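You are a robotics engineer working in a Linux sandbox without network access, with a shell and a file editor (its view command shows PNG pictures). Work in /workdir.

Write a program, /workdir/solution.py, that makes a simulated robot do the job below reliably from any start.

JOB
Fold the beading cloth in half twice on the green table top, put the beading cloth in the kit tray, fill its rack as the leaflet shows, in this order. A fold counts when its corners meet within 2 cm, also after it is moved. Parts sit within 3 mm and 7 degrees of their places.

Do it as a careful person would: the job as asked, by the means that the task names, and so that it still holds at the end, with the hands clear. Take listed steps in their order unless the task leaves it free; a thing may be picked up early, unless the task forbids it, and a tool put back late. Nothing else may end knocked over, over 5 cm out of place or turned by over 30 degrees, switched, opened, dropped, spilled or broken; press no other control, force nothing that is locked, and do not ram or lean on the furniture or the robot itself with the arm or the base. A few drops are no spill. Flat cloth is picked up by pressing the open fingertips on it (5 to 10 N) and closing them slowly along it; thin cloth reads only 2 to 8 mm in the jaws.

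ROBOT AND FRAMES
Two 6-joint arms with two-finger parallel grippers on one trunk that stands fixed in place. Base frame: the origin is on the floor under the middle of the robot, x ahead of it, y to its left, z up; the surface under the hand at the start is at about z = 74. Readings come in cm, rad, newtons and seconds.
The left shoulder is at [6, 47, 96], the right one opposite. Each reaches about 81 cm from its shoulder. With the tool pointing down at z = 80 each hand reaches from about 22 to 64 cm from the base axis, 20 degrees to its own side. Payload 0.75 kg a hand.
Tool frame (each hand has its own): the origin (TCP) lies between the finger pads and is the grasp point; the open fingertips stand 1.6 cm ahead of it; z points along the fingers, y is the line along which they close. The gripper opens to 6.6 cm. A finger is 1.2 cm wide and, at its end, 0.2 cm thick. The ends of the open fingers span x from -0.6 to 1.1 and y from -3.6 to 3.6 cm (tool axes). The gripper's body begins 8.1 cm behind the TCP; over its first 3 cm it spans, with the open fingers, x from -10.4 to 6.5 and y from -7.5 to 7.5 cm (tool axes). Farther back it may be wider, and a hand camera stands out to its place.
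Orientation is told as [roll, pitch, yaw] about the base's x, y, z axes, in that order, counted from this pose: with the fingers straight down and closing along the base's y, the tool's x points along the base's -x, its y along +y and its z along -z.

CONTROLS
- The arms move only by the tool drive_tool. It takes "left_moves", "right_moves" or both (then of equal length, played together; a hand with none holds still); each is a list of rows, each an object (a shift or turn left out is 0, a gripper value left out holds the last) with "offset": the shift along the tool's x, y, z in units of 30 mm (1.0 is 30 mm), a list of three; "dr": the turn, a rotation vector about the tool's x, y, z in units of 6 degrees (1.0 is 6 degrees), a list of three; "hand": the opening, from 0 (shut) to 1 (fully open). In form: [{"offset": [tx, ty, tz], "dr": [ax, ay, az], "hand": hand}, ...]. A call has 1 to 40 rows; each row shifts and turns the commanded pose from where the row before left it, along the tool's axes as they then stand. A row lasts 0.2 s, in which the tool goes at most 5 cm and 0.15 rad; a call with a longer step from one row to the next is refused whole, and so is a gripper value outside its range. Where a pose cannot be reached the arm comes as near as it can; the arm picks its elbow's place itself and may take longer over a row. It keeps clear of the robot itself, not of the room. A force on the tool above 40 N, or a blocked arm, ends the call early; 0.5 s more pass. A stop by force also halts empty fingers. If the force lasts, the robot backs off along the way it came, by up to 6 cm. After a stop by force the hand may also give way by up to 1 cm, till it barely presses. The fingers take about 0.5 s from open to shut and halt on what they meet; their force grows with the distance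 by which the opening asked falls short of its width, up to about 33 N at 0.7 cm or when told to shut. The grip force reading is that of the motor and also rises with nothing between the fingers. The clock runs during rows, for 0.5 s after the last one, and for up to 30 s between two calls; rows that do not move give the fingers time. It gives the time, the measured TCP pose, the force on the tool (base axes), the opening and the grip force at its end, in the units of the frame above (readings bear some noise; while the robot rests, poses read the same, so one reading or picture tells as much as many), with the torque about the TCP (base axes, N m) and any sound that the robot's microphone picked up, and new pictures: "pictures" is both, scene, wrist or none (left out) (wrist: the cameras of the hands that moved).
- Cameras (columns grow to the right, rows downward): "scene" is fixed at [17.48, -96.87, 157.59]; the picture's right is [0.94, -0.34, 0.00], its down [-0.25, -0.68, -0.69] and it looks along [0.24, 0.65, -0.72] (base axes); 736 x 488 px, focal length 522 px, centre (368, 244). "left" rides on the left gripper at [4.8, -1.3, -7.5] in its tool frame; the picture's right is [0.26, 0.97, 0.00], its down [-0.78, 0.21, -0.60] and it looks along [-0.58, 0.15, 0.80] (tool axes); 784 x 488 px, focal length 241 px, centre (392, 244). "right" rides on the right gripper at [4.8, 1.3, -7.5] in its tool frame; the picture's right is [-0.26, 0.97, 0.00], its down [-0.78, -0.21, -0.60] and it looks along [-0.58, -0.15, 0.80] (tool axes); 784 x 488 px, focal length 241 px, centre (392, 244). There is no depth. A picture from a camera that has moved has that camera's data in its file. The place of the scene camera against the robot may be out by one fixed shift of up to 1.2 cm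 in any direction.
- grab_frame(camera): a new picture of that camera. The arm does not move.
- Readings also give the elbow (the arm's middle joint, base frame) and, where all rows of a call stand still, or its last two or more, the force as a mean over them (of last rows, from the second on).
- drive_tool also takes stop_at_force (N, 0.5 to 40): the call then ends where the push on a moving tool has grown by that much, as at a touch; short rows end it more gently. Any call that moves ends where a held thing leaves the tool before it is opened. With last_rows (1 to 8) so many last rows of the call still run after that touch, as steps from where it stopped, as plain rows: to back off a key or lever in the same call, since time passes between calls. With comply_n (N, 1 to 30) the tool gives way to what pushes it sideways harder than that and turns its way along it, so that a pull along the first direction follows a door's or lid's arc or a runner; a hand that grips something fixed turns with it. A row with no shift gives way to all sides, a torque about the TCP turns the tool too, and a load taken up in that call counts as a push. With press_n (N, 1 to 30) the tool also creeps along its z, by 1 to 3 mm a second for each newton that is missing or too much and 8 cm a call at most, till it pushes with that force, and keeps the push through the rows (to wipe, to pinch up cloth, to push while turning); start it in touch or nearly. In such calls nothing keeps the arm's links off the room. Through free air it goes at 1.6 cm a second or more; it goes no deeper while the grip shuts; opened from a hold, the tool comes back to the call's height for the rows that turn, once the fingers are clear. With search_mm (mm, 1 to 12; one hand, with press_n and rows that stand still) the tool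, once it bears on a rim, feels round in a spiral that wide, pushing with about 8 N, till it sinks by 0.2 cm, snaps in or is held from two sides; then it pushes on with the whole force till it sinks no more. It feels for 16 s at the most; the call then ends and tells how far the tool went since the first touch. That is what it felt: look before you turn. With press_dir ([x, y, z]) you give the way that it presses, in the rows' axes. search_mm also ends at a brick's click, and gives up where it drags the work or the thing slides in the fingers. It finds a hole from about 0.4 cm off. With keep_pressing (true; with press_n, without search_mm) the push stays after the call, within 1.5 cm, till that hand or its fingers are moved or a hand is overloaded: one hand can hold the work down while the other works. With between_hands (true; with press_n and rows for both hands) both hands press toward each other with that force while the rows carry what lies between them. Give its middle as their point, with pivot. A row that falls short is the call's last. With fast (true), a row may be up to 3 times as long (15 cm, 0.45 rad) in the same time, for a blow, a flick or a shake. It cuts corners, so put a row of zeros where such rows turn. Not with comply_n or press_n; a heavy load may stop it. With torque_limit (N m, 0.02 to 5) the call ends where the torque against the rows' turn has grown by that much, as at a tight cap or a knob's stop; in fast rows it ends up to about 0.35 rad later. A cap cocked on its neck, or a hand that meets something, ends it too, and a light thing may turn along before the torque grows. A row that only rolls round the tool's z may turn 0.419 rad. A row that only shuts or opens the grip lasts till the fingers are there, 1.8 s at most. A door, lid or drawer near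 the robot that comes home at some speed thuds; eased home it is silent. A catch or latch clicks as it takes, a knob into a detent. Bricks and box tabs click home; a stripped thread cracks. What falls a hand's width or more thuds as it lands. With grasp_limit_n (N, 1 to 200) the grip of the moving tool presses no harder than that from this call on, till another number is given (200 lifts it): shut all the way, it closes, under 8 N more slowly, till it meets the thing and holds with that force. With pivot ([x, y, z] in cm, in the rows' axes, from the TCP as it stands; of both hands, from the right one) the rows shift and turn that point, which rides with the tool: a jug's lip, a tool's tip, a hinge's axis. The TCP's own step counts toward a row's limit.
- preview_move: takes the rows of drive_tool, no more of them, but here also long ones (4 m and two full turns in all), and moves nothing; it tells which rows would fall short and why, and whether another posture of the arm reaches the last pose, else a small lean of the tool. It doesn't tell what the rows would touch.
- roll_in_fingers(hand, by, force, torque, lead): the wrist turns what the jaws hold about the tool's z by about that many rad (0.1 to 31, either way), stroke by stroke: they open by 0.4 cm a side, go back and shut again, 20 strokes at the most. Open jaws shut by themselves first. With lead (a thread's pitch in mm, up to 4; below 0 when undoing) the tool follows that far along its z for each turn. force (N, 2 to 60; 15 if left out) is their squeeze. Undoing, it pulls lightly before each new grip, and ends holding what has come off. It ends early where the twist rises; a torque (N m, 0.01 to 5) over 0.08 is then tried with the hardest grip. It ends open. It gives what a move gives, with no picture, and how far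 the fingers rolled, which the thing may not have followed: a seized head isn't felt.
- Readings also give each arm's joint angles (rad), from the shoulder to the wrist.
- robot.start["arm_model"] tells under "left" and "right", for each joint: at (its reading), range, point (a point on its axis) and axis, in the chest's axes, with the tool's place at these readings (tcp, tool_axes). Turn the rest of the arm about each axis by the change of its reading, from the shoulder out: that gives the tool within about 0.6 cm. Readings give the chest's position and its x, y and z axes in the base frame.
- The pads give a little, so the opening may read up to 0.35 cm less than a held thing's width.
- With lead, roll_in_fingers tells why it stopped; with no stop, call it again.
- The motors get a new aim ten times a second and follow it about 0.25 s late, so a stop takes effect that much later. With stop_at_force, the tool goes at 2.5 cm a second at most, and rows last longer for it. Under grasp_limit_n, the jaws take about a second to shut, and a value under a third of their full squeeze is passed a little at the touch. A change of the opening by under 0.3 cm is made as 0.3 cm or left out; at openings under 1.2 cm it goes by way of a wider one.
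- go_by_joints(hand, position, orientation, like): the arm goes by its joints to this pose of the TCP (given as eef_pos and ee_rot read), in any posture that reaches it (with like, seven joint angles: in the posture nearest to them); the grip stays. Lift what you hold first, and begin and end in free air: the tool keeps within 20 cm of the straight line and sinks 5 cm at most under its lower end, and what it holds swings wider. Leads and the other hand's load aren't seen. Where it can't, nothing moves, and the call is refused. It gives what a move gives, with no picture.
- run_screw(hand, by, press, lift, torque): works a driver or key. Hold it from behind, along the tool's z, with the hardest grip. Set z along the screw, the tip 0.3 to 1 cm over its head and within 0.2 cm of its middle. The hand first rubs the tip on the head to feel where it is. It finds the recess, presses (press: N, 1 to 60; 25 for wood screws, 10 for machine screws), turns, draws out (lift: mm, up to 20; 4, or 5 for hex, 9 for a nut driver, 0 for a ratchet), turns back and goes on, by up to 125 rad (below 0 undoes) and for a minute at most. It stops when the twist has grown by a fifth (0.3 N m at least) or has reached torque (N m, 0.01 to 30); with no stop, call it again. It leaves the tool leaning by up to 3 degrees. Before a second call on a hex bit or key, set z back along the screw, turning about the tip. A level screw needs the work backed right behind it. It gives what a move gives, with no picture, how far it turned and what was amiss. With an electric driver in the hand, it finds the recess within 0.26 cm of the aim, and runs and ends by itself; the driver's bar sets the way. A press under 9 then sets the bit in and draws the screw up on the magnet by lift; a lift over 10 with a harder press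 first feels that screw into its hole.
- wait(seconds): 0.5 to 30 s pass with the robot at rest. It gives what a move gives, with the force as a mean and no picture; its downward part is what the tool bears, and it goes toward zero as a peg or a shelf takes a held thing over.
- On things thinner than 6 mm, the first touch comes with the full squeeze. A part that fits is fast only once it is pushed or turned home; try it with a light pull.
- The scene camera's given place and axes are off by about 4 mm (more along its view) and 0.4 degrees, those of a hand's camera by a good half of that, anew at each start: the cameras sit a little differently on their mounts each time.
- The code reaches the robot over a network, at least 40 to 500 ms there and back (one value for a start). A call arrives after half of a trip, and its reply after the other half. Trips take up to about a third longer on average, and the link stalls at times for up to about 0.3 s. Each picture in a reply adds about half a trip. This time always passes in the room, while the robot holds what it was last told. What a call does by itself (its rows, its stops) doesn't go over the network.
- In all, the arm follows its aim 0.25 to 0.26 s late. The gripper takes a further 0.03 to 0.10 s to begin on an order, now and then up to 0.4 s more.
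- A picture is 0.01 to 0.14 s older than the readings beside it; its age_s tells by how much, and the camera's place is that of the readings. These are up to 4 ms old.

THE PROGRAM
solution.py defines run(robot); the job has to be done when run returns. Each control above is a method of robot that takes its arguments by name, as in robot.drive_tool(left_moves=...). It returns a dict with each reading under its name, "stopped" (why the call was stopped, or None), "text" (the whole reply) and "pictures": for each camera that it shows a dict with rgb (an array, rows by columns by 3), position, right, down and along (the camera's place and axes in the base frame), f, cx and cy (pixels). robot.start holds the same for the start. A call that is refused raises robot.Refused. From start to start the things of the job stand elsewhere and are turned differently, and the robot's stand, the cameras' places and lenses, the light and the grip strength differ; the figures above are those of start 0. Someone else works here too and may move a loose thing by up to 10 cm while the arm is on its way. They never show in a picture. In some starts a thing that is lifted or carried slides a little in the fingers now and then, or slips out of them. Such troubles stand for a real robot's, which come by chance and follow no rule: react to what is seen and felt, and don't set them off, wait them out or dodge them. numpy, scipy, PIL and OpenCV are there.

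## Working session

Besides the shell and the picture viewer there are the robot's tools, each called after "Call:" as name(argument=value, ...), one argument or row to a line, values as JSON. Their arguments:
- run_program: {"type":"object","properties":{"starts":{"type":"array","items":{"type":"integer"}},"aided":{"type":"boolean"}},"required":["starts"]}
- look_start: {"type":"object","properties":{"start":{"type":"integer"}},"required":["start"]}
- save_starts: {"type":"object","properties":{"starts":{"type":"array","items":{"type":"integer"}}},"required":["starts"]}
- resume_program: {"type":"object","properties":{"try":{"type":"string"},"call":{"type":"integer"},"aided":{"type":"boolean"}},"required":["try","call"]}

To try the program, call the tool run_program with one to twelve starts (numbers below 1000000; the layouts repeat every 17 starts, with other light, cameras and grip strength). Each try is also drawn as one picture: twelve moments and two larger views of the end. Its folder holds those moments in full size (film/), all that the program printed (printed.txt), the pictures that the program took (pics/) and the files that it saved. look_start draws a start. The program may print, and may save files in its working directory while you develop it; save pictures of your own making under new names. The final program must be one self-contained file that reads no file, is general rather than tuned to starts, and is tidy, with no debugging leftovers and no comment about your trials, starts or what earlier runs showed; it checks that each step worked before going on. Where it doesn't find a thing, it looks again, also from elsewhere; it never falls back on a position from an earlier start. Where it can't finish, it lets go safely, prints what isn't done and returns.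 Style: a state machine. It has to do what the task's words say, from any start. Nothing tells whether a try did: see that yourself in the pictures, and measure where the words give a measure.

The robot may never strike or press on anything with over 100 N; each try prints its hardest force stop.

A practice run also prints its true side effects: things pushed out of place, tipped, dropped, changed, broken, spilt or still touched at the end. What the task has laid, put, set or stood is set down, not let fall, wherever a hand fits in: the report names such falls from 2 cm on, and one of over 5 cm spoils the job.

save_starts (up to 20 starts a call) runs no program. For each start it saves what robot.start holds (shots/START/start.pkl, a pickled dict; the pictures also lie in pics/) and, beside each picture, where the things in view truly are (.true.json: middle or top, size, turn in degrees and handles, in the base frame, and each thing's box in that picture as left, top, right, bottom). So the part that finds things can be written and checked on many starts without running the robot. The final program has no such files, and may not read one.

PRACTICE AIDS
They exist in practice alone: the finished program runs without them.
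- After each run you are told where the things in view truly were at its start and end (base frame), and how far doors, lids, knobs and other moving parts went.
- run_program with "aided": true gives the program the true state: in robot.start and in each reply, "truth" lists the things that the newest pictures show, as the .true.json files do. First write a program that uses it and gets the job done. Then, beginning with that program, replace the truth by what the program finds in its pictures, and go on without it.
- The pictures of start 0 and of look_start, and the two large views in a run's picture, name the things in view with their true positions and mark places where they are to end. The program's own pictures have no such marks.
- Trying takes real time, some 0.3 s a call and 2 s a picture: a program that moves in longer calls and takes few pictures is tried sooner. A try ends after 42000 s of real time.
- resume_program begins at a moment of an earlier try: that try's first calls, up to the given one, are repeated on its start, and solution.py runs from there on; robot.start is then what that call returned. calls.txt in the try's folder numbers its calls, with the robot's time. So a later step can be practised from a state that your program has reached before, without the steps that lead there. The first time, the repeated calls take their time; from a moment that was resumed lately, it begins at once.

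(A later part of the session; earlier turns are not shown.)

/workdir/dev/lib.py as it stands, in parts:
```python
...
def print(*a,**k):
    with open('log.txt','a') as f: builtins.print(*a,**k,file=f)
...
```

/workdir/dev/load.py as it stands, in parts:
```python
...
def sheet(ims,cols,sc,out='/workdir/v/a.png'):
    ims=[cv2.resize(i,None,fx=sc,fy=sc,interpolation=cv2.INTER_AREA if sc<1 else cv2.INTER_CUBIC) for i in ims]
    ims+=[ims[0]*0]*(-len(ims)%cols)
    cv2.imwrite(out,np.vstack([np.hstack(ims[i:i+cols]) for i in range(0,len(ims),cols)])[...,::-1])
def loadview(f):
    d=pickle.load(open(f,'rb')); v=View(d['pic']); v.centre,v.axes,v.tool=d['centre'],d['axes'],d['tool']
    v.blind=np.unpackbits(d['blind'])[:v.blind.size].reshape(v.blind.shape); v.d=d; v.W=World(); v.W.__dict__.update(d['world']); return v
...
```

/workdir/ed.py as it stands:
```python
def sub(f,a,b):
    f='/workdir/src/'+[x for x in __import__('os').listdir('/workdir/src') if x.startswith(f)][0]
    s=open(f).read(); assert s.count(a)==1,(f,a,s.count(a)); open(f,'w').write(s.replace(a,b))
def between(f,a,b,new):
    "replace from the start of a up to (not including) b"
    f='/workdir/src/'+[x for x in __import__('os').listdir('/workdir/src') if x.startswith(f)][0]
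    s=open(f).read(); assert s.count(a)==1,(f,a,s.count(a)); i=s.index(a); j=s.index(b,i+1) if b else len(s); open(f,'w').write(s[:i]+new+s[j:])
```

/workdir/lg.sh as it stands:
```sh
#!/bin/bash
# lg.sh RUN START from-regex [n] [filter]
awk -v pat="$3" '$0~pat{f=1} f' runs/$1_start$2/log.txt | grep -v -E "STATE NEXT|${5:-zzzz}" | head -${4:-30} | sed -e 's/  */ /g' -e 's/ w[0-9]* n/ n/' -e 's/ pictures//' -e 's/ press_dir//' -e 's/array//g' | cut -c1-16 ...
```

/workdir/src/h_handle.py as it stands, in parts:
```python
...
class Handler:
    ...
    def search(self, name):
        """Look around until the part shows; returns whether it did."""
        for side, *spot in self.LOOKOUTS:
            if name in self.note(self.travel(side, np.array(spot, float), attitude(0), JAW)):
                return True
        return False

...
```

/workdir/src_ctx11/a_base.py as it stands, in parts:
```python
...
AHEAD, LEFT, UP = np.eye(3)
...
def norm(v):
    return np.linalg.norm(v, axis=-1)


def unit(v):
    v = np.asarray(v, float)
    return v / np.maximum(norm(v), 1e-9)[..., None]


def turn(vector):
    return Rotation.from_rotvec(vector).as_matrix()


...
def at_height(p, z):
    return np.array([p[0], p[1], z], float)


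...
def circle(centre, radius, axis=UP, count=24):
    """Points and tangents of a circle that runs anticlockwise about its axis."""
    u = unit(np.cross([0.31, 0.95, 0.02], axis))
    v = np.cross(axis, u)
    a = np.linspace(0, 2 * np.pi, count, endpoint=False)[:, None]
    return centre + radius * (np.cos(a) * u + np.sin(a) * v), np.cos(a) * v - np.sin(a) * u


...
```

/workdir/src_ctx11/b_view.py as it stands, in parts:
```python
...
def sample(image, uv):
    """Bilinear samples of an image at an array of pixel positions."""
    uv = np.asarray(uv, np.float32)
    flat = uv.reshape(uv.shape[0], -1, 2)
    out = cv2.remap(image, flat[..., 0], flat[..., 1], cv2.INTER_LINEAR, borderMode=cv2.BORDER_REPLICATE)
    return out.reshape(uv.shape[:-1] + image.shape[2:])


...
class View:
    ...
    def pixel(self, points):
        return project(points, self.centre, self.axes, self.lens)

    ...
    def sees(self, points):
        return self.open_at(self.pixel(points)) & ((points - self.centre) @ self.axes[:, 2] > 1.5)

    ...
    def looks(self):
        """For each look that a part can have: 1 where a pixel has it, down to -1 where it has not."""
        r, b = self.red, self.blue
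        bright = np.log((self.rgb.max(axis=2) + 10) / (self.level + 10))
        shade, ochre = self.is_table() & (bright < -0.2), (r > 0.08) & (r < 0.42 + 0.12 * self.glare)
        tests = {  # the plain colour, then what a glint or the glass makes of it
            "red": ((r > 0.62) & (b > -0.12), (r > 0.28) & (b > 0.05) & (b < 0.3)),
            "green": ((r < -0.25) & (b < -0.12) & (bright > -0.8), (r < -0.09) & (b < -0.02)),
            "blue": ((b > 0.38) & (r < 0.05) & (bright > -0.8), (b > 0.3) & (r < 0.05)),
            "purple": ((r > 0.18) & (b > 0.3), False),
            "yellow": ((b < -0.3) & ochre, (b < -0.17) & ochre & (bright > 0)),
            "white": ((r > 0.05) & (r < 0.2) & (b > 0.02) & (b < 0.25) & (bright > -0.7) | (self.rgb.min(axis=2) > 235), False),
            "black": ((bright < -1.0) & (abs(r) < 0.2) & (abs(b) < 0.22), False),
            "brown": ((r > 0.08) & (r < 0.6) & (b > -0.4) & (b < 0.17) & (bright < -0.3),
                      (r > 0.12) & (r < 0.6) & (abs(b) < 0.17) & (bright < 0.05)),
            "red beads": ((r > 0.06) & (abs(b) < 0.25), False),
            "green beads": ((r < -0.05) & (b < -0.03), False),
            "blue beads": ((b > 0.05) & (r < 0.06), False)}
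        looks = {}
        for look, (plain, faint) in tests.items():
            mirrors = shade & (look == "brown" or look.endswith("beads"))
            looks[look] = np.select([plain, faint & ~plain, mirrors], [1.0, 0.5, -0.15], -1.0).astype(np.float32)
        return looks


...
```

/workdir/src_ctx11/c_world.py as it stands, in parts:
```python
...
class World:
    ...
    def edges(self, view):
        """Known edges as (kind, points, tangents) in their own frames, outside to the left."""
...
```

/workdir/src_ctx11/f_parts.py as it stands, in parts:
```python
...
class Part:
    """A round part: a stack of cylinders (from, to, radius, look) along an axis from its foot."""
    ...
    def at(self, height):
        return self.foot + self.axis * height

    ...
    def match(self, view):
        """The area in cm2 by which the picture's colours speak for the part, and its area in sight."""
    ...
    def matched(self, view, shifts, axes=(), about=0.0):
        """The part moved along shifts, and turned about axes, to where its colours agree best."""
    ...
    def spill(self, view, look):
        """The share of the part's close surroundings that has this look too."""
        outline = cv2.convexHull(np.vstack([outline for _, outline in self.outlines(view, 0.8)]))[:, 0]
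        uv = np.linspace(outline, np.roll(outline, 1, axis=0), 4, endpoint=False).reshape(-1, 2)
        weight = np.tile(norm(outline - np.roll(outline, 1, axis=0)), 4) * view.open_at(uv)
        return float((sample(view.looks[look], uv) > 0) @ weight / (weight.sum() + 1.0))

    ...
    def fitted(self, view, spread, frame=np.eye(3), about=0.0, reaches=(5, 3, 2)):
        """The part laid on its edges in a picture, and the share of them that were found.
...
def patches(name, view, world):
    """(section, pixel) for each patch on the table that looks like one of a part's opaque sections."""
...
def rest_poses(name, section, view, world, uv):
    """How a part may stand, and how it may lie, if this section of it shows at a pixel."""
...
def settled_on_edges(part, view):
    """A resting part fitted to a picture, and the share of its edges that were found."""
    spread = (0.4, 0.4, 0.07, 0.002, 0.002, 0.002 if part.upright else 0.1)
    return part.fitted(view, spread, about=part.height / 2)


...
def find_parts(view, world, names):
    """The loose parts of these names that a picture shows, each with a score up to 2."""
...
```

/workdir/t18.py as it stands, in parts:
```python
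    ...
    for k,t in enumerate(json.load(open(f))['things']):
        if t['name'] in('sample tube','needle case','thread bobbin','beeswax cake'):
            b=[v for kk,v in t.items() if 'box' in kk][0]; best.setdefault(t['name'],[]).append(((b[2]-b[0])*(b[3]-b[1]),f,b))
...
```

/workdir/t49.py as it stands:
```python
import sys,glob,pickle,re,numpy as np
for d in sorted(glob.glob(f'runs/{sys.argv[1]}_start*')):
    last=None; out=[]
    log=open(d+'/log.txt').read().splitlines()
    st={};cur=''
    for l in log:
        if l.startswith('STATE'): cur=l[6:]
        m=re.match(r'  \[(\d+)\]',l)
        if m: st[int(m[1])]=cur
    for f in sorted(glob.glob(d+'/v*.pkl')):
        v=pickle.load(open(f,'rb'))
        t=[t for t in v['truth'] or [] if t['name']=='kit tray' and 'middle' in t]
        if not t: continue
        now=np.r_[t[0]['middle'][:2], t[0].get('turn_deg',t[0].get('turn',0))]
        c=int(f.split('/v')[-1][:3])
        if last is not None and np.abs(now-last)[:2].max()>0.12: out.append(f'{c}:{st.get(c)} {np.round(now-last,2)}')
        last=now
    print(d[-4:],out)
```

```bash
cd /workdir && sed -i "s/'middle' in t/'centre' in t/; s/t\[0\]\['middle'\]/t[0]['centre']/; s/t\[0\].get('turn_deg',t\[0\].get('turn',0))/t[0]['yaw']/" t49.py && python3 t49.py 042; ls runs/014*; head -c 2500 runs/014*/printed.txt; head -c 2500 runs/014*/log.txt; python3 - <<'E'
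import pickle
s=pickle.load(open('/workdir/shots/0/start.pkl','rb'))
for j in s['arm_model']['left']['joints'] if 'joints' in s['arm_model']['left'] else s['arm_model']['left'].items(): print(j)
E
grep -n -B3 -A1 "SHORT" runs/042_start3023/log.txt | cut -c1-420 | head -40
```

```text
3022 ['208:SEAT black bobbin [-0.3 -0.3  0. ]']
3023 []
3024 []
6001 ['219:SEAT wax [ 0.4 -0.2  2. ]']
6002 ['222:SEAT wax [-0.6 -0.6 -2. ]']
6003 []
6004 ['73:SEAT red tube [-0.1 -0.2  1. ]']
6005 ['225:SEAT wax [-0.3 -0.4 -1. ]']
6006 []
6008 []
6012 []
6029 []
calls.txt
film.png
log.txt
printed.txt
solution.py
  [1] t1.4 w3 n4 l [44.02 12.35 95.13] 0.34 F-1.3 T0.09 o6.59 g0.0 r [ 31.22 -11.93  95.58] 0.58 F2.4 T0.05 o6.59 g0.2 
left 4.5 yaw 0 0 10 every row is in reach
left 4.5 yaw 0 0 15 every row is in reach
left 4.5 yaw 0 0 20 every row is in reach
left 4.5 yaw 0 0 25 every row is in reach
left 4.5 yaw 0 0 30 every row is in reach
left 4.5 yaw 3 0 10 right hand would fall short: row 14, 15, 16, 17, 18, 19, 20, 21, 22, 23, 24 (row 14: joint 6 at its end (1 is at the shoulder); short by 0.4 cm and 0.105 rad; another posture of the arm reaches the last pose)
left 4.5 yaw 3 0 15 right hand would fall short: row 14, 15, 16, 17, 18, 19, 20, 21, 22, 23, 24 (row 14: joint 6 at its end (1 is at the shoulder); short by 0.6 cm and 0.14 rad; another posture of the arm reaches the last pose)
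left 4.5 yaw 3 0 20 right hand would fall short: row 13, 14, 15, 16, 17, 18, 19, 20, 21, 22, 23, 24 (row 13: joint 6 at its end (1 is at the shoulder); short by 0.3 cm and 0.07 rad; no clear posture reaches the last pose from here; it does with the t
left 4.5 yaw 3 0 25 right hand would fall short: row 13, 14, 15, 16, 17, 18, 19, 20, 21, 22, 23, 24 (row 13: joint 6 at its end (1 is at the shoulder); short by 0.6 cm and 0.122 rad; no clear posture reaches the last pose from here; it does with the 
left 4.5 yaw 3 0 30 right hand would fall short: row 13, 14, 15, 16, 17, 18, 19, 20, 21, 22, 23, 24 (row 13: joint 6 at its end (1 is at the shoulder); short by 0.8 cm and 0.175 rad; no clear posture reaches the last pose from here; it does with the 
left 0 yaw 0 15 30 every row is in reach
left 0 yaw 0 15 35 every row is in reach
left 0 yaw 0 15 40 every row is in reach
left 0 yaw 3 15 30 right hand would fall short: row 13, 14, 15, 16, 17, 18, 19, 20, 21, 22, 23, 24 (row 13: joint 6 at its end (1 is at the shoulder); short by 0.7 cm and 0.157 rad; no clear posture reaches the last pose from here; it does with the 
left 0 yaw 3 15 35 right hand would fall short: row 12, 13, 14, 15, 16, 17, 18, 19, 20, 21, 22, 23, 24 (row 12: joint 6 at its end (1 is at the shoulder); short by 0.4 cm and 0.105 rad; no clear posture reaches the last pose from here; it does with 
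left 0 yaw 3 15 40 right hand would fall short: row 12, 13, 14, 15, 16, 17, 18, 19, 20, 21, 22, 23, 24 (row 12: joint 6 at its end (1 is at the shoulder); short by 0.7 cm and 0.14 rad; no clear posture reaches the last pose from here; it does with t
  [2] t5.9 w15 n4 r [ 43.84 -12.2   94.84] -0.29 F-2.1 T0.05 o6.59 g0.1 l [31.21 11.85 ('at', [0.65363, 0.31398, 0.0, 1.39871, 0.00105, 1.45107, 0.65136])
('range', [[-3.05433, 3.05433], [-1.81514, 1.22173], [0.0, 0.0], [0.03491, 3.10669], [-3.05433, 3.05433], [-1.8326, 2.19911], [-3.05433, 3.05433]])
('point', [[6.0, 47.0, -4.8], [6.0, 47.0, 0.0], [6.0, 47.0, 0.0], [17.85, 37.92, 26.69], [33.57, 25.88, 23.86], [41.43, 19.86, 22.45], [41.24, 20.0, 11.98]])
('axis', [[0.0, 0.0, -1.0], [0.608, 0.7939, 0.0], [0.0, 0.0, 0.0], [0.608, 0.7939, 0.0], [-0.7859, 0.6019, 0.1415], [0.6079, 0.794, -0.0011], [0.0183, -0.0127, 0.9998]])
('slides', [False, False, False, False, False, False, False])
('tcp', [41.07, 20.12, 2.48])
('tool_axes', [[-0.9998, 0.0012, 0.0175], [0.0014, 0.9999, 0.0126], [-0.0175, 0.0127, -0.9998]])
336-     found needle case [29.54 23.02] LYING 1.2;
337-STATE NEXT_PART needle case
338-STATE PICK needle case
339:SHORT left [-4.83 -0.62 -1.3 ] [-0.96 -0.99 52.43] [0.831, -0.094, 0.0, 2.613, 1.143, 0.056, 1.861] t: 321.2 left_eef_pos: [26.76, 22.82, 85.57] left_ee_rot: [-0.044, 0.598, 2.145] left_wrist_force: [5.8, -4.0, -1.6] left_torque: [0.01, 0.08, -0.13] left_opening: 3.77 left_gripper_force: 0.0 left_joint angles: [0.831, -0.094, 0.0, 2.613, 1.143, 0.056, 1.861] left_elbow: [8.1, 44.7, 126.42] left ha
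340-  [125] t321.2 w618 n28 l [26.88 23.36 85.64] 0.35 F-1.6 T-0.12 o3.77 g0.0 pictures 
--
355-     found needle case [29.5  22.93] LYING 1.2;
356-STATE NEXT_PART needle case
357-STATE PICK needle case
358:SHORT left [-11.17  -5.34  -8.42] [-41.14  -0.81 175.04] [0.578, 0.112, 0.0, 1.902, -3.061, -1.276, -2.649] t: 341.2 left_eef_pos: [33.18, 27.42, 92.59] left_ee_rot: [0.007, 0.166, -0.054] left_wrist_force: [6.3, -3.3, -0.3] left_torque: [-0.05, 0.07, -0.08] left_opening: 3.77 left_gripper_force: 0.1 left_joint angles: [0.578, 0.112, 0.0, 1.902, -3.061, -1.276, -2.649] left_elbow: [13.83, 41.91, 125.11] l
359-  [131] t341.2 w635 n32 l [32.65 27.5  92.8 ] -0.93 F-0.3 T0.03 o3.77 g0.1 pictures 
--
371-     settle {'l': (array([-0.15,  0.06,  0.07]), array([0.22, 0.01, 0.33]))}
372-     view left [0, 0, 0] 0 0.00 [0. 0. 0.] [0. 0. 0.] [0. 0. 0.]
373-     is_at [ 0.02 -0.01  0.02] 0.76 9.7/10.9
374:SHORT left [ 4.3   0.13 -6.22] [-0.23  0.37  0.31] [1.34, 0.166, 0.0, 2.48, -1.134, 0.667, -0.897] t: 357.9 left_eef_pos: [23.29, 22.36, 81.92] left_ee_rot: [-0.04, 0.615, 3.053] left_wrist_force: [-1.0, -0.9, 3.3] left_torque: [0.15, -0.03, -0.02] left_opening: 3.77 left_gripper_force: 0.0 left_joint angles: [1.34, 0.166, 0.0, 2.48, -1.134, 0.667, -0.897] left_elbow: [8.51, 36.48, 124.59] left h
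375-  [137] t357.9 w650 n7 l [23.14 23.12 81.73] -0.12 F3.3 T0.11 o3.77 g0.0 pictures 
--
396-     settle {'l': (array([-0.09,  0.06, -0.08]), array([ 0.2 , -0.12, -0.1 ]))}
397-     view left [0, 0, 0] 0 0.00 [0. 0. 0.] [0. 0. 0.] [0. 0. 0.]
398-     is_at [0.06 0.01 0.02] 0.62 9.8/10.9
399:SHORT left [ 4.3   0.22 -6.24] [-0.2   0.24  0.01] [1.34, 0.166, 0.0, 2.477, -1.126, 0.668, -0.904] t: 379.8 left_eef_pos: [23.29, 22.25, 81.95] left_ee_rot: [-0.039, 0.613, 3.058] left_wrist_force: [-0.5, -1.3, 3.3] left_torque: [0.13, -0.06, 0.03] left_opening: 3.77 left_gripper_force: 0.0 left_joint angles: [1.34, 0.166, 0.0, 2.477, -1.126, 0.668, -0.904] left_elbow: [8.51, 36.5, 124.6] left ha
400-  [144] t379.8 w670 n7 l [23.14 22.99 81.76] -0.10 F3.3 T0.12 o3.77 g0.0 pictures 
--
409-     found needle case [29.66 23.15] LYING 1.4;
410-STATE NEXT_PART needle case
411-STATE PICK needle case
412:SHORT left [12.69 -1.69 -4.95] [   1.31   25.34 -113.78] [0.984, -0.258, 0.0, 2.566, -0.466, 0.435, -3.042] t: 387.5 left_eef_pos: [25.04, 25.18, 88.65] left_ee_rot: [-0.324, 0.358, 1.815] left_wrist_force: [-1.5, -0.1, -5.8] left_torque: [0.0, 0.0, 0.08] left_opening: 3.77 left_gripper_force: 0.1 left_joint angles: [0.984, -0.258, 0.0, 2.566, -0.466, 0.435, -3.042] left_elbow: [4.9, 48.61, 126.5] left ha
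413-  [148] t387.5 w678 n32 l [24.86 25.67 88.56] -14.69 F-5.8 T0.03 o3.77 g0.1 pictures 
```

```bash
cd /workdir && sed -n '125p;131p;137p;148p' runs/042_start3023/calls.txt | cut -c1-400; head -3 runs/042_start3023/calls.txt | cut -c1-300; for s in 6002 6005 6001; do echo == $s; ./lg.sh 042 $s "STATE SEAT wax" 24 "view right|held\?" | cut -c1-200; done
```

```text
125 321.2 s drive_tool
131 341.2 s drive_tool
137 357.9 s drive_tool
148 387.5 s drive_tool
1 0.8 s drive_tool
2 4.4 s drive_tool
3 8.8 s drive_tool
== 6002
STATE SEAT wax
 [216] t511.5 n20 r [ 34.55 -44.54 86.32] -0.26 F2.6 T-0.11 o3.33 g29.8 
 held [-0.03 0.01 3.38] [-0.15 -0.15] 0.76 0.95
 [217] t513.6 n6 r [ 32.61 -44.7 80.63] -0.15 F3.3 T-0.10 o3.33 g30.1 
 settle {'r': (([-0.11, -0.22, 0.05]), ([ 0.13, 0. , -0. ]))}
OVER [0.12 0.14 2.57] [0.24 0.1 ]
 [218] t515.5 n5 r [ 32.46 -44.96 80.71] -0.18 F3.3 T-0.09 o3.33 g30.0 
 settle {'r': (([ 0.06, 0.06, -0.02]), ([ 0.16, 0.03, -0.24]))}
OVER [-0.06 -0.06 2.62] [-0.04 0.17]
 [219] t519.6 n16 r [ 32.47 -44.91 78.45] -0.26 F3.3 T-0.09 o3.33 g30.2 press_n 
 [220] t521.3 n5 r [ 32.53 -44.91 78.06] -0.26 F16.7 T-0.45 o3.33 g29.8 press_n 
PRESSED wax [ 0.02 -0.01 0.02] tips -0.09
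 [221] t522.6 n2 r [ 32.75 -44.93 78.08] -0.71 F9.5 T-0.29 o6.29 g0.0 
 [222] t524.5 n6 r [ 31.77 -45.05 85.01] 1.13 F-4.6 T0.12 o6.32 g0.0 
SITS wax [ 0.04 0.11 -0.24] [ 1.29 -4.12] 0.62 12.6/12.9
STATE CHECK_RACK 
 [223] t528.9 n17 r [ 31.95 -36.01 89.28] -0.69 F-1.8 T-0.03 o6.32 g0.0 
SITS red tube [-0.01 0.12 0.03] [-0.6 0.68] 0.57 10.6/15.1
SITS green tube [-0. 0.17 0.1 ] [-0.29 -0.66] 0.79 3.1/11.5
SITS blue tube [-0.03 0.16 0.09] [-0.77 -0.88] 0.76 3.9/9.1
SITS needle case [ 0.07 -0. 0.06] [-0.59 0.82] 0.68 4.6/4.9
SITS purple bobbin [-0.02 0.08 0.17] [-1.06 0.34] 0.50 0.6/8.2
SITS black bobbin [-0.04 -0.05 -0.01] [ 0.81 -1.98] 0.83 5.5/8.4
SITS wax [ 0.07 -0.2 -0.07] [0.63 0.49] 0.52 3.5/15.4
== 6005
STATE SEAT wax
 [217] t488.3 n18 r [ 35.96 -44.04 86.15] -0.51 F2.9 T-0.14 o3.36 g22.4 
 held [0.25 0. 3.49] [ 0.34 -0.06] 0.84 0.76
 [218] t490.3 n6 r [ 34.05 -44.68 80.92] -0.14 F2.4 T-0.09 o3.36 g23.1 
 settle {'r': (([-0.27, 0.11, -0.13]), ([ 0.09, 0.08, -0.35]))}
OVER [ 0.21 -0.07 2.71] [-0.13 -0.2 ]
 [219] t492.0 n5 r [ 33.56 -44.56 80.78] 0.21 F2.1 T-0.08 o3.36 g23.4 
 settle {'r': (([0.22, 0. , 0.01]), ([-0.2 , -0.28, -0.15]))}
OVER [-0.22 -0.04 2.7 ] [ 0.12 -0.22]
 [220] t493.7 n5 r [ 34. -44.67 80.79] -0.43 F2.2 T-0.12 o3.36 g23.3 
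 settle {'r': (([-0.23, 0.12, -0.01]), ([0.28, 0.37, 0.31]))}
OVER [ 0.22 -0.11 2.63] [-0.32 0.28]
 [221] t495.4 n5 r [ 33.66 -44.43 80.85] 0.04 F1.7 T0.01 o3.36 g23.0 
 settle {'r': (([ 0.11, -0.11, -0.07]), ([-0.07, -0.11, -0.17]))}
OVER [-0.09 0.14 2.69] [ 0.16 -0.07]
 [222] t499.3 n16 r [ 33.76 -44.45 78.6 ] 0.02 F3.2 T-0.10 o3.36 g22.9 press_n 
 [223] t500.9 n5 r [ 33.8 -44.49 78.16] -0.10 F16.5 T-0.29 o3.36 g23.1 press_n 
PRESSED wax [0.03 0.05 0.02] tips 0.01
 [224] t502.1 n2 r [ 33.95 -44.46 78.08] -0.27 F10.5 T-0.25 o6.24 g0.1 
 [225] t503.8 n6 r [ 32.98 -44.55 85.14] 1.65 F-5.3 T0.07 o6.28 g0.0 
SITS wax [0.12 0.03 0.08] [-0.34 0.16] 0.32 9.6/13.5
STATE CHECK_RACK 
 [226] t508.0 n17 r [ 33.3 -35.07 89.41] -0.49 F0.0 T-0.02 o6.57 g0.1 
SITS red tube [-0.07 0.07 -0.04] [-0.32 0.86] 0.64 10.8/13.6
== 6001
STATE SEAT wax
 [210] t515.2 n20 r [ 35.72 -44.35 86.45] -0.47 F3.1 T-0.09 o3.25 g26.0 
 held [0.11 0.01 3.45] [0.67 0.02] 0.74 0.62
 [211] t517.4 n6 r [ 33.72 -44.63 80.78] -0.15 F2.3 T-0.08 o3.25 g26.3 
 settle {'r': (([-0.28, -0.04, -0.03]), ([ 0.31, 0.18, -0.34]))}
OVER [0.29 0.07 2.76] [-0.08 0.33]
 [212] t519.4 n5 r [ 33.18 -44.64 80.85] 0.03 F3.0 T-0.10 o3.25 g25.9 
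 settle {'r': (([ 0.26, -0.04, -0.1 ]), ([-0.05, -0.01, -0.19]))}
OVER [-0.28 0.04 2.71] [-0.01 0.09]
 [213] t521.4 n5 r [ 33.35 -44.65 80.37] 0.53 F3.0 T-0.03 o3.25 g25.7 
 settle {'r': (([ 0.09, -0.04, 0.38]), ([-0.01, -0.51, 0.22]))}
OVER [-0.11 0.06 2.25] [ 0.49 -0. ]
 [214] t523.4 n5 r [ 33.6 -44.91 80.9 ] -0.15 F2.1 T0.02 o3.25 g26.3 
 settle {'r': (([-0.15, 0.21, -0.15]), ([-0.03, 0.17, 0.07]))}
OVER [ 0.19 -0.19 2.81] [-0.11 -0.04]
 [215] t527.8 n17 r [ 33.77 -44.95 79.93] -0.16 F9.0 T-0.02 o3.27 g25.7 press_n 
 [216] t531.0 n12 r [ 33.78 -44.95 79.93] -0.28 F5.8 T0.13 o3.27 g25.7 press_n 
PRESSED wax [ 0.35 -0.23 1.83] tips 1.78
 [217] t542.1 n3 r [ 34.16 -45.05 78.29] 1.99 F-0.1 T0.10 o3.23 g26.4 press_n search_mm stopped in row 3 (right hand): it sank and bears again, or is held from two s
SEARCHED [ 0.6 -0.31 0.19] .0, 95.98] chest axes: [[1.0, 0.0, 0.0], [0.0, 1.0, 0.0], [0.0, 0.0, 1.0]] stopped in row 3 (right hand): it sank and bears again, or is h
 [218] t543.5 n2 r [ 34.21 -45.09 78.29] 1.78 F1.1 T-0.10 o6.33 g0.0 
 [219] t545.5 n6 r [ 33.64 -45.05 85.3 ] 3.14 F-4.7 T0.11 o6.33 g0.1 
SITS wax [ 0.09 -0.1 -0.15] [ 0.4 -3.32] 0.71 12.5/12.8
STATE CHECK_RACK 
```

```bash
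cd /workdir && grep -E "STATE|found|^AT|is_at" runs/042_start6002/log.txt | grep -v NEXT_PART | cut -c1-200 | sed -n '11,75p'; echo; grep -n -E "STATE SEAT|held \[|held\?|OVER|PRESSED" runs/042_start6012/log.txt | cut -c1-150 | awk '/STATE SEAT/{print; next}{print "   "$0}' | head -50
```

```text
STATE SEARCH red tube
     found green tube [46.73 37.8 ]  1.7; wax [35.38 22.99]  1.7; blue tube [60.11 34.87]  1.6; black bobbin [30.36 40.78]  1.6; red tube [45.47 28.09]  1.5; purple bobbin [39.91 34.78]  1.4; needle c
STATE PICK red tube
     found red tube [45.21 28.02]  1.4; green tube [46.51 37.8 ]  1.4;
     is_at [-0.03  0.01 -0.03] 0.77 7.1/10.0
AT red tube left [ 0.4  -0.03  0.1 ] 0.54 lean 0
     is_at [ 0.14  0.01 -0.08] 0.72 6.9/10.0
AT red tube left [-0.04  0.09  0.02] 0.67 lean 0
STATE SET_DOWN red tube
     found red tube [34.45 -0.18]  0.9;
STATE PICK red tube
     found red tube [34.58 -0.57]  1.0;
     is_at [-0.04  0.    0.01] 0.59 4.3/10.0
AT red tube right [ 0.04 -0.16  0.6 ] 0.28 lean 0
STATE SEAT red tube
STATE PICK green tube
     found blue tube [59.94 34.58]  1.7; green tube [46.35 37.59]  1.6; purple bobbin [39.44 34.57]  1.1;
     is_at [-0.07 -0.02  0.05] 0.67 9.7/9.9
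AT green tube left [-0.01 -0.06 -0.3 ] 0.62 lean 0
STATE SET_DOWN green tube
     found green tube [34.26 -0.16]  0.9;
STATE PICK green tube
     found green tube [34.21 -0.55]  1.1;
     is_at [ 0.   -0.04  0.02] 0.57 4.8/9.9
AT green tube right [0.22 0.1  0.4 ] 0.46 lean 0
STATE SEAT green tube
STATE PICK blue tube
     found blue tube [60.1  34.71]  1.5;
     is_at [ 0.04 -0.03  0.  ] 0.81 7.8/10.0
AT blue tube left [0.28 0.   0.36] 0.64 lean 0
STATE SET_DOWN blue tube
     found blue tube [34.29  0.14]  0.9;
STATE PICK blue tube
     found blue tube [34.31 -0.54]  1.1;
     is_at [ 0.01 -0.01 -0.  ] 0.84 7.5/9.8
AT blue tube right [0.26 0.02 0.33] 0.49 lean 0
STATE SEAT blue tube
STATE PICK needle case
     found wax [35.26 22.93]  1.8; black bobbin [30.29 40.8 ]  1.6; needle case [29.64 27.72]  1.4; purple bobbin [39.84 34.74]  0.8;
     is_at [-0.02  0.    0.01] 0.83 3.3/5.6
AT needle case left [ 0.04  0.03 -0.19] 0.65 lean 0
STATE SET_DOWN needle case
     found needle case [34.05  0.01]  1.5;
STATE PICK needle case
     found needle case [34.02 -0.82]  1.5;
     is_at [ 0.    0.01 -0.02] 0.76 3.7/5.5
AT needle case right [ 0.12 -0.02  0.57] 0.82 lean 0
STATE SEAT needle case
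STATE PICK purple bobbin
     found wax [35.26 22.87]  1.7; purple bobbin [39.84 34.65]  1.7;
     is_at [-0.03 -0.04  0.04] 0.86 6.0/7.8
AT purple bobbin left [ 0.28  0.1  -0.14] 0.69 lean 0
STATE SET_DOWN purple bobbin
     found
STATE PICK purple bobbin
     found purple bobbin [34.06 -0.65]  1.7;
     is_at [ 0.02 -0.03 -0.  ] 0.84 1.9/7.9
AT purple bobbin right [0.14 0.04 0.53] 0.71 lean 0
STATE SEAT purple bobbin
STATE PICK black bobbin
     found
STATE SEARCH black bobbin
     found wax [35.27 22.96]  1.7; black bobbin [30.25 40.76]  1.5;
STATE PICK black bobbin
     found

   134:     held? 0.04 of 0.00
   135:     held [0.04 0.01 5.19] [ 0.96 -0.17] 0.58 0.57
161:STATE SEAT red tube
   163:     held? 0.13 of 0.00
   164:     held [ 0.17 -0.02  5.36] [-0.27  0.29] 0.33 0.51
   168:     held? 0.84 of 0.76
   170:OVER [0.14 0.22 3.01] [-0.43  0.13]
   173:     held? 0.80 of 0.76
   175:OVER [-0.09  0.06  2.62] [-0.12 -0.27]
   178:     held? 0.76 of 0.76
   180:OVER [ 0.12 -0.04  2.73] [-0.18 -0.11]
   183:     held? 0.72 of 0.76
   185:OVER [-0.06 -0.    2.45] [-0.11 -0.35]
   188:PRESSED red tube [0.05 0.   0.17] tips 2.03
   211:     held? 0.78 of 0.00
   212:     held [0.46 0.06 5.47] [-1.32 -0.49] 0.49 0.58
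239:STATE SEAT green tube
   241:     held? 0.92 of 0.00
   242:     held [-0.05  0.02  5.34] [ 0.45 -0.11] 0.47 0.55
   246:     held? 0.67 of 0.67
   248:OVER [ 0.12 -0.05  2.81] [-0.08 -1.23]
   251:     held? 0.67 of 0.67
   253:OVER [0.12 0.15 2.57] [0.03 1.06]
   256:     held? 0.75 of 0.67
   258:OVER [-0.   -0.03  2.61] [ 0.01 -1.38]
   260:PRESSED green tube [0.03 0.03 0.01] tips 1.84
   281:     held? 1.00 of 0.00
   282:     held [0.49 0.06 5.51] [-0.64 -0.5 ] 0.61 0.66
309:STATE SEAT blue tube
   311:     held? 0.88 of 0.00
   312:     held [ 0.15 -0.01  5.3 ] [0.63 0.07] 0.58 0.55
   316:     held? 0.76 of 0.92
   318:OVER [0.13 0.16 2.75] [-0.38 -0.2 ]
   321:     held? 0.76 of 0.92
   323:OVER [-0.05  0.03  2.75] [-0.04 -0.25]
   326:PRESSED blue tube [0.01 0.06 0.16] tips 1.96
   349:     held? 0.36 of 0.00
   350:     held [0.2  0.01 5.54] [ 0.29 -0.28] 0.87 0.85
377:STATE SEAT needle case
   379:     held? 0.71 of 0.00
   380:     held [0.04 0.05 5.36] [ 0.41 -0.59] 0.85 0.85
   384:     held? 0.65 of 0.87
   386:OVER [ 0.18 -0.02  2.63] [-0.36 -0.14]
   389:     held? 0.78 of 0.87
   391:OVER [-0.11  0.21  2.61] [ 0.16 -0.39]
   394:     held? 0.76 of 0.87
   396:OVER [-0.02 -0.21  2.44] [-0.14  0.49]
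   399:     held? 0.78 of 0.87
   401:OVER [0.09 0.09 2.79] [ 0.16 -0.38]
   404:PRESSED needle case [0.1  0.07 0.  ] tips 1.87
```

```bash
cd /workdir && ./lg.sh 042 6002 "STATE PICK black bobbin" 40 "view |settle" | cut -c1-200; cat dev/load.py | head -60
```

```text
STATE PICK black bobbin
 [170] t401.1 n17 l [30.63 40.27 83.98] -1.35 F2.8 T-0.04 o4.86 g0.0 r [ 30.68 -29.56 95.3 ] -0.93 F-3.0 T-0.09 o6.34 g0.1 
 found
STATE SEARCH black bobbin
 [171] t404.4 n10 l [29.7 30.4 97.2] 0.59 F-3.8 T0.05 o6.55 g0.1 
 found wax [35.27 22.96] 1.7; black bobbin [30.25 40.76] 1.5;
STATE PICK black bobbin
 [172] t407.6 n10 l [30.95 40.14 84.83] -0.34 F3.4 T-0.03 o4.97 g0.1 
 found
STATE SEARCH black bobbin
 [173] t410.7 n10 l [29.81 30.45 97.02] 0.88 F-3.8 T0.02 o6.6 g0.0 
 found wax [35.31 22.95] 1.6; black bobbin [30.29 40.76] 1.1;
STATE PICK black bobbin
 [174] t413.9 n10 l [31.11 39.97 84.59] -0.66 F3.9 T-0.01 o4.99 g0.1 
 found black bobbin [30.32 40.61] 1.5;
 [175] t416.0 n5 l [30.68 40.67 84.08] -0.30 F2.4 T0.05 o4.99 g0.0 
 is_at [ 0.02 -0.03 0.04] 0.78 5.4/7.9
 [176] t418.1 n6 l [30.52 40.68 76.16] 0.12 F2.8 T0.04 o4.99 g0.0 
AT black bobbin left [-0.07 -0.25 -0.35] 0.81 lean 0
 [177] t419.6 n2 l [30.58 40.87 75.71] 0.47 F6.5 T0.05 o2.57 g30.2 
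STATE SET_DOWN black bobbin
 [178] t424.6 n21 l [34.27 -0.07 78.39] 0.13 F2.7 T-0.01 o2.55 g29.9 
 held? 0.88 of 0.00
 held [0.19 0. 1.82] [-0.04 0.03] 0.89 0.92
 [179] t426.2 n3 l [34.27 -0.1 76.49] -0.04 F2.4 T-0.01 o2.55 g30.5 
 [180] t428.1 n6 l [34.19 -0.06 75.87] -0.04 F7.9 T-0.09 o2.55 g29.9 press_n 
STOOD black bobbin [34.1 0.11 74.05] [ 0.13 -0.08]
 [181] t429.4 n2 l [34.58 0.25 75.64] 0.20 F6.9 T0.02 o6.24 g0.1 
 [182] t431.7 n8 l [33.97 0.46 83.95] -0.13 F-4.3 T-0.09 o6.27 g0.0 
 found black bobbin [34.22 -0.05] 1.5;
STATE PICK black bobbin
 [183] t435.7 n14 r [34.82 -0.16 83.59] -0.35 F2.8 T-0.10 o5.04 g0.1 l [30.5 28.42 95.26] -0.37 F0.8 T-0.05 o6.27 g0.0 
 found black bobbin [34.13 -0.56] 1.7;
 [184] t437.8 n5 r [33.95 -0.1 83.75] -0.18 F2.3 T0.05 o5.04 g0.0 
 [185] t439.6 n5 r [34.23 -0.41 83.87] -0.01 F1.8 T0.06 o5.04 g0.1 
 is_at [ 0.01 -0. 0. ] 0.80 -2.3/7.9
STATE PICK black bobbin
 [186] t441.7 n6 r [34.25 -0.43 84. ] -0.02 F1.9 T0.08 o5.04 g0.2 
 found black bobbin [34.14 -0.56] 1.6;
 [187] t443.8 n5 r [34. -0.4 83.77] -0.02 F0.4 T0.06 o5.04 g0.2 
import glob,sys,os
src=''.join(open(f).read() for f in sorted(glob.glob('/workdir/src/*.py')))
exec(compile(src,'all','exec'),globals())
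def dbg(*a):
    if VERB: print(*a)
VERB=False
def readpose(r,h): return np.array(r[h+'_eef_pos']),Rotation.from_euler('xyz',r[h+'_ee_rot']).as_matrix()@POINTING_DOWN
def mkview(W,r,h):
    v=View(r['pictures'][h]); v.centre,v.axes=W.mount[h]
    for sg in(1,-1):
        for hull in FINGER_HULLS: cv2.fillConvexPoly(v.blind,cv2.convexHull(np.round(v.pixel(place_finger(hull,r[h+'_opening'],sg))).astype(np.int32)),1)
    v.blind=cv2.dilate(v.blind,np.ones((5,5),np.uint8))
    v.tool=W.true_pose(h,*readpose(r,h)); v.centre,v.axes=W.camera(h,*v.tool)
    return v
def draw(v):
    im=v.rgb.astype(np.uint8).copy(); im[v.blind>0,2]=120
    if hasattr(v,'fit'):
        for u in v.fit[3]: cv2.circle(im,tuple(np.round(u).astype(int).tolist()),1,(255,0,255),-1)
        for u in v.fit[4]: cv2.circle(im,tuple(np.round(u).astype(int).tolist()),2,(255,0,0),-1)
    return im
def sheet(ims,cols,sc,out='/workdir/v/a.png'):
    ims=[cv2.resize(i,None,fx=sc,fy=sc,interpolation=cv2.INTER_AREA if sc<1 else cv2.INTER_CUBIC) for i in ims]
    ims+=[ims[0]*0]*(-len(ims)%cols)
    cv2.imwrite(out,np.vstack([np.hstack(ims[i:i+cols]) for i in range(0,len(ims),cols)])[...,::-1])
def loadview(f):
    d=pickle.load(open(f,'rb')); v=View(d['pic']); v.centre,v.axes,v.tool=d['centre'],d['axes'],d['tool']
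    v.blind=np.unpackbits(d['blind'])[:v.blind.size].reshape(v.blind.shape); v.d=d; v.W=World(); v.W.__dict__.update(d['world']); return v
def toolview(f):
    v=loadview(f); v.centre,v.axes=v.W.mount[v.d['side']]; return v
```

```bash
cd /workdir && cat > t50.py <<'E'
exec(open('dev/load.py').read())
ims=[]
for c,s in((170,'left'),(172,'left'),(174,'left'),(185,'right')):
    v=loadview(f'runs/042_start6002/v{c}_{s}.pkl'); W=v.W
    t=[t for t in v.d['truth'] if t['name']=='thread bobbin']
    guess=Part('black bobbin',[30.3,40.7,74] if s=='left' else [34.13,-.56,74])
    u=v.pixel(guess.middle).astype(int)
    crop=lambda im: im[u[1]-45:u[1]+45,u[0]-45:u[0]+45]
    ims+=[crop(v.rgb.astype(np.uint8)),crop(np.dstack([(v.looks['black']>0)*255,(v.looks['white']>0)*255,v.blind*255]).astype(np.uint8))]
    for section, uv in patches('black bobbin', v, W):
        for g in rest_poses('black bobbin', section, v, W, uv):
            p=g.matched(v,(AHEAD,LEFT),() if g.upright else (UP,),1.1); p,share=settled_on_edges(p,v); vo,n=p.match(v)
            if norm(p.middle-guess.middle)<3: print(c,section[3],p.middle,p.upright,'%.2f %.1f/%.1f spill %.2f'%(share,vo,n,p.spill(v,section[3])))
    print(c,v.level,v.rgb[u[1]+8,u[0]])
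sheet(ims,4,3)
E
python3 t50.py
```

```text
170 black [30.24 40.61 75.15] True 0.72 -1.6/7.9 spill 0.00
170 black [29.7  40.88 75.38] False 0.26 -3.8/6.4 spill 0.00
170 black [29.99 40.83 75.37] False 0.22 -3.6/6.4 spill 0.00
170 white [30.24 40.61 75.14] True 0.77 -1.6/7.9 spill 0.00
170 white [29.97 40.2  75.38] False 0.30 -3.5/6.3 spill 0.00
170 white [29.96 40.22 75.37] False 0.23 -3.6/6.3 spill 0.00
170 white [30.24 40.61 75.15] True 0.78 -1.6/7.9 spill 0.00
170 white [29.94 40.93 75.37] False 0.24 -4.0/6.5 spill 0.00
170 white [29.95 40.24 75.38] False 0.23 -3.6/6.4 spill 0.00
170 202.124267578125 [65.14 61.61 46.92]
172 white [30.28 40.62 75.14] True 0.75 -0.8/7.9 spill 0.00
172 white [29.64 40.23 75.38] False 0.22 -4.4/6.5 spill 0.00
172 white [30.32 40.14 75.39] False 0.26 -4.6/6.5 spill 0.00
172 white [30.28 40.62 75.15] True 0.79 -0.8/7.9 spill 0.00
172 white [29.85 40.83 75.4 ] False 0.29 -4.8/7.2 spill 0.00
172 white [30.04 40.17 75.39] False 0.26 -4.7/6.9 spill 0.00
172 202.78578186035156 [75.06 71.35 55.89]
174 white [30.32 40.61 75.16] True 0.77 5.9/7.9 spill 0.00
174 white [30.64 40.65 75.33] False 0.21 -2.1/7.5 spill 0.00
174 white [32.08 40.99 75.37] False 0.11 -2.3/7.6 spill 0.18
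174 205.63206481933594 [70.15 67.09 52.53]
185 black [34.14 -0.56 75.11] True 0.82 -2.3/7.9 spill 0.00
185 black [33.55 -0.67 75.37] False 0.21 -4.0/6.3 spill 0.00
185 black [33.49 -0.78 75.37] False 0.19 -4.0/6.4 spill 0.00
185 white [34.14 -0.56 75.11] True 0.80 -2.3/7.9 spill 0.00
185 white [33.49 -0.86 75.38] False 0.21 -4.1/6.4 spill 0.00
185 white [34.23 -1.08 75.36] False 0.18 -4.1/6.3 spill 0.00
185 208.42398071289062 [64.53 61.93 48.72]
```

View /workdir/v/a.png

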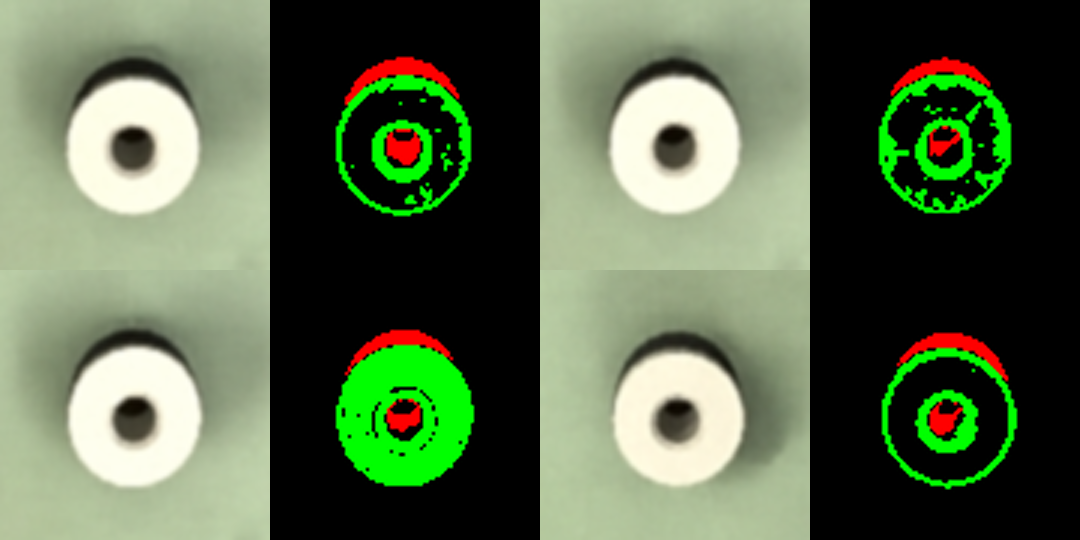

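```bash
cd /workdir && cat > t51.py <<'E'
exec(open('dev/load.py').read())
import re
from multiprocessing import Pool
def one(f):
    v=loadview(f); out=[]
    if v.d['held']: return out
    for t in v.d['truth'] or []:
        if t['name']!='thread bobbin' or abs(t['centre'][2]-75.1)>.1 or t.get('tilt',0)>3: continue
        c=np.array(t['centre'])
        if norm(c-v.centre)>22: continue
        best=None
        for name in('black bobbin','purple bobbin'):
            g=Part(name,at_height(c,74))
            if not v.sees(g.edges(v.centre)[0]).all(): continue
            p,share=g.fitted(v,(.4,.4,.07,.002,.002,.002),about=1.1,reaches=(12,8,5,3,2))
            if best is None or share>best[0]: best=share,p
        if not best or best[0]<.5: continue
        pts=circle(best[1].at(2.18),.9)[0]; uv=v.pixel(pts)
        m=lambda im: np.median(sample(im.astype(np.float32),uv),axis=0)
        out.append((f,m(v.rgb),m(v.red),m(v.blue),v.level,(sample(v.looks['white'],uv)>0).mean(),v.green))
    return out
fs=[f for f in sorted(glob.glob('runs/04[2]_*/v*.pkl')+glob.glob('runs/037_*/v*.pkl')) if int(re.search(r'/v(\d+)',f)[1])>50]
with Pool(6) as P: res=sum(P.map(one,fs,20),[])
pickle.dump(res,open('white.pkl','wb'))
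print(len(res), 'bad',sum(r[5]<.7 for r in res))
seen=Counter()
for r in res:
    k=r[0].split('/')[1]
    if r[5]<.7:
        seen[k]+=1
        if seen[k]<=3: print(r[0][5:],r[1].round(),'r %.2f b %.2f lev %.0f %.2f'%r[2:6],np.array(r[6]))
print(seen)
A=np.array([(r[2],r[3]) for r in res]); print(np.percentile(A,[1,5,50,95,99],axis=0))
E
OMP_NUM_THREADS=1 python3 t51.py; nproc
```

```text
338 bad 22
037_start3019/v206_right.pkl [255. 248. 228.] r 0.22 b 0.11 lev 195 0.00 [-0.07 -0.18]
037_start4002/v148_left.pkl [249. 238. 210.] r 0.19 b 0.10 lev 175 0.58 [-0.07 -0.22]
037_start4010/v054_left.pkl [250. 236. 213.] r 0.20 b 0.09 lev 178 0.50 [-0.06 -0.19]
037_start4010/v098_left.pkl [255. 249. 224.] r 0.20 b 0.08 lev 191 0.67 [-0.06 -0.19]
037_start4010/v152_left.pkl [252. 238. 214.] r 0.22 b 0.08 lev 184 0.08 [-0.05 -0.19]
037_start4040/v171_left.pkl [111. 111. 105.] r 0.12 b 0.07 lev 157 0.67 [-0.12 -0.12]
042_start6002/v121_left.pkl [254. 254. 231.] r 0.21 b 0.11 lev 200 0.00 [-0.08 -0.2 ]
042_start6002/v155_left.pkl [252. 246. 227.] r 0.22 b 0.13 lev 192 0.12 [-0.09 -0.2 ]
042_start6002/v158_right.pkl [251. 244. 218.] r 0.20 b 0.10 lev 206 0.46 [-0.09 -0.21]
042_start6003/v172_left.pkl [107. 104.  95.] r 0.13 b 0.06 lev 146 0.67 [-0.11 -0.14]
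042_start6006/v152_left.pkl [254. 248. 218.] r 0.20 b 0.12 lev 184 0.46 [-0.06 -0.25]
042_start6012/v174_left.pkl [250. 235. 212.] r 0.20 b 0.10 lev 177 0.62 [-0.05 -0.2 ]
Counter({'037_start4010': 9, '042_start6002': 7, '037_start3019': 1, '037_start4002': 1, '037_start4040': 1, '042_start6003': 1, '042_start6006': 1, '042_start6012': 1})
[[0.08 0.06]
 [0.11 0.07]
 [0.12 0.09]
 [0.2  0.14]
 [0.23 0.2 ]]
2
```

```bash
cd /workdir && python3 - <<'E'
from ed import *
sub('b','"white": ((r > 0.05) & (r < 0.2) & (b > 0.02) & (b < 0.25) & (bright > -0.7) | (self.rgb.min(axis=2) > 235), False),',
 '''"white": ((r > 0.05) & (r < 0.2 + 0.09 * self.glare) & (b > 0.02) & (b < 0.25) & (bright > -0.7)
                      | (self.rgb.min(axis=2) > 235), False),''')
E
cat > t52.py <<'E'
exec(open('dev/load.py').read())
ims=[]
for f in sorted(glob.glob('runs/042_start3023/v1[1-6]*.pkl')):
    v=loadview(f)
    t=[t for t in v.d['truth'] if t['name']=='needle case']
    if not t: continue
    c=np.array(t[0]['centre'])
    if norm(c-v.centre)>19 or not v.sees(c[None])[0]: continue
    u=v.pixel(c).astype(int)
    im=np.pad(v.d['pic']['rgb'],((100,100),(100,100),(0,0)))[u[1]+20:u[1]+180,u[0]+20:u[0]+180].copy()
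    cv2.putText(im,f[-13:-4],(2,10),0,.35,(255,0,0)); ims.append(im); print(f[-14:],t[0]['tilt'],end='; ')
print(t)
sheet(ims[:18],6,1.4)
E
python3 t52.py
```

```text
/v116_left.pkl 0; /v117_left.pkl 0; /v118_left.pkl 0; /v120_left.pkl 59; /v155_left.pkl 90; /v157_left.pkl 1; /v162_left.pkl 0; v163_right.pkl 0; v165_right.pkl 0; v166_right.pkl 0; v169_right.pkl 1; [{'name': 'needle case', 'centre': [35.7, -31.7, 86.1], 'size': [1.6, 1.5, 6.5], 'yaw': -25.0, 'tilt': 1, 'foot_top_z': [82.9, 89.4]}]
```

View /workdir/v/a.png

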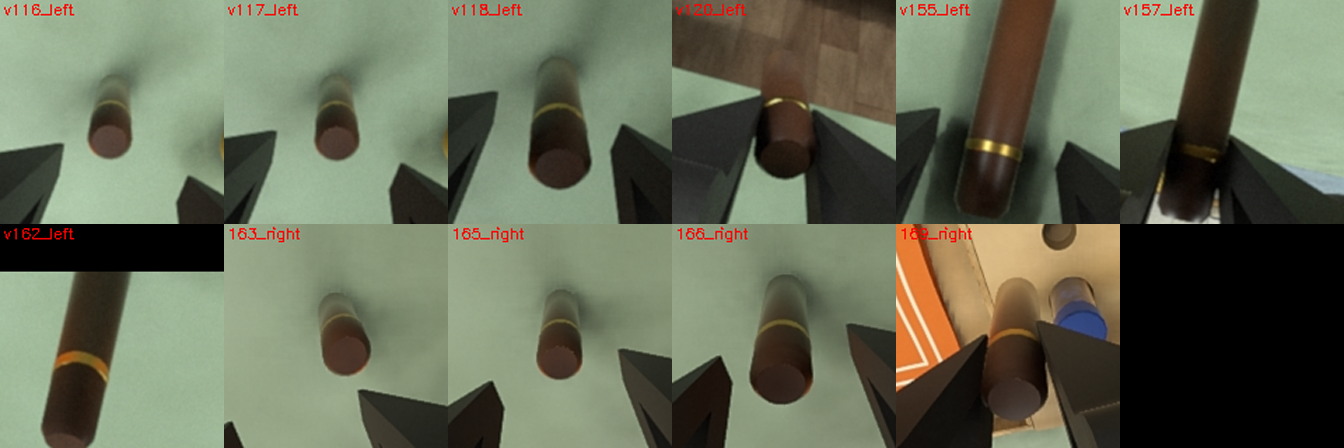

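```bash
cd /workdir && cat > t53.py <<'E'
exec(open('dev/load.py').read())
zs=np.arange(.6,6.0,.1)
for f in sorted(glob.glob('runs/042_start3023/v1[2-5]*_left.pkl')+glob.glob('runs/037_start3019/v1*.pkl')):
    v=loadview(f); v.W.filled=set()
    if v.d['held']: continue
    p=find_parts(v,v.W,['needle case']).get('needle case')
    if not p or p.upright: continue
    aside = unit(np.cross(p.axis, v.centre - p.foot)) * p.radius
    arc = np.array([turn(p.axis * angle) @ aside for angle in np.linspace(-2.2, -0.94, 9)])
    pts=p.at(zs[:,None,None])+arc
    y=np.median(sample(v.light-v.blue,v.pixel(pts)),axis=1)
    c=y[3:-3]-(y[:-6]+y[6:])/2
    print(f[-20:],'range %.0f'%p.range,p.axis,'peak z %.1f %.2f'%(zs[3:-3][c.argmax()],c.max()), 'lo %.2f hi %.2f'%(c[(zs[3:-3]<2.3)].max(),c[(zs[3:-3]>4.2)].max()))
E
OMP_NUM_THREADS=1 python3 t53.py
```

```text
rt3019/v141_left.pkl range 34 [ 0.86 -0.5   0.  ] peak z 4.8 0.53 lo 0.01 hi 0.53
rt3019/v142_left.pkl range 21 [ 0.87 -0.5  -0.  ] peak z 4.8 0.56 lo 0.03 hi 0.56
rt3019/v144_left.pkl range 20 [ 0.87 -0.5  -0.  ] peak z 4.7 0.60 lo 0.01 hi 0.60
rt3019/v145_left.pkl range 11 [-0.87  0.49 -0.  ] peak z 1.8 0.91 lo 0.91 hi 0.03
rt3023/v123_left.pkl range 31 [ 1.    0.01 -0.  ] peak z 4.8 0.56 lo 0.01 hi 0.56
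rt3023/v124_left.pkl range 20 [-1.   -0.01  0.  ] peak z 1.8 0.52 lo 0.52 hi 0.02
rt3023/v129_left.pkl range 20 [1. 0. 0.] peak z 4.8 0.70 lo 0.01 hi 0.70
rt3023/v130_left.pkl range 19 [-1.   -0.01  0.  ] peak z 1.8 0.58 lo 0.58 hi 0.02
rt3023/v135_left.pkl range 20 [-1.  0. -0.] peak z 1.8 0.68 lo 0.68 hi 0.02
rt3023/v136_left.pkl range 20 [1. 0. 0.] peak z 4.8 0.69 lo 0.01 hi 0.69
rt3023/v140_left.pkl range 20 [1. 0. 0.] peak z 4.7 0.73 lo 0.02 hi 0.73
rt3023/v141_left.pkl range 20 [-1.   -0.01  0.  ] peak z 1.8 0.56 lo 0.56 hi 0.02
rt3023/v142_left.pkl range 20 [-1. -0.  0.] peak z 1.8 0.70 lo 0.70 hi 0.02
rt3023/v143_left.pkl range 20 [1. 0. 0.] peak z 4.7 0.72 lo 0.02 hi 0.72
rt3023/v147_left.pkl range 20 [1. 0. 0.] peak z 4.7 0.76 lo 0.02 hi 0.76
rt3023/v152_left.pkl range 20 [ 1.    0.01 -0.  ] peak z 4.8 0.50 lo 0.01 hi 0.50
rt3023/v154_left.pkl range 20 [-1.   -0.01  0.  ] peak z 1.8 0.54 lo 0.54 hi 0.01
rt3023/v155_left.pkl range 10 [-1.    0.01 -0.  ] peak z 1.8 1.03 lo 1.03 hi 0.03
```

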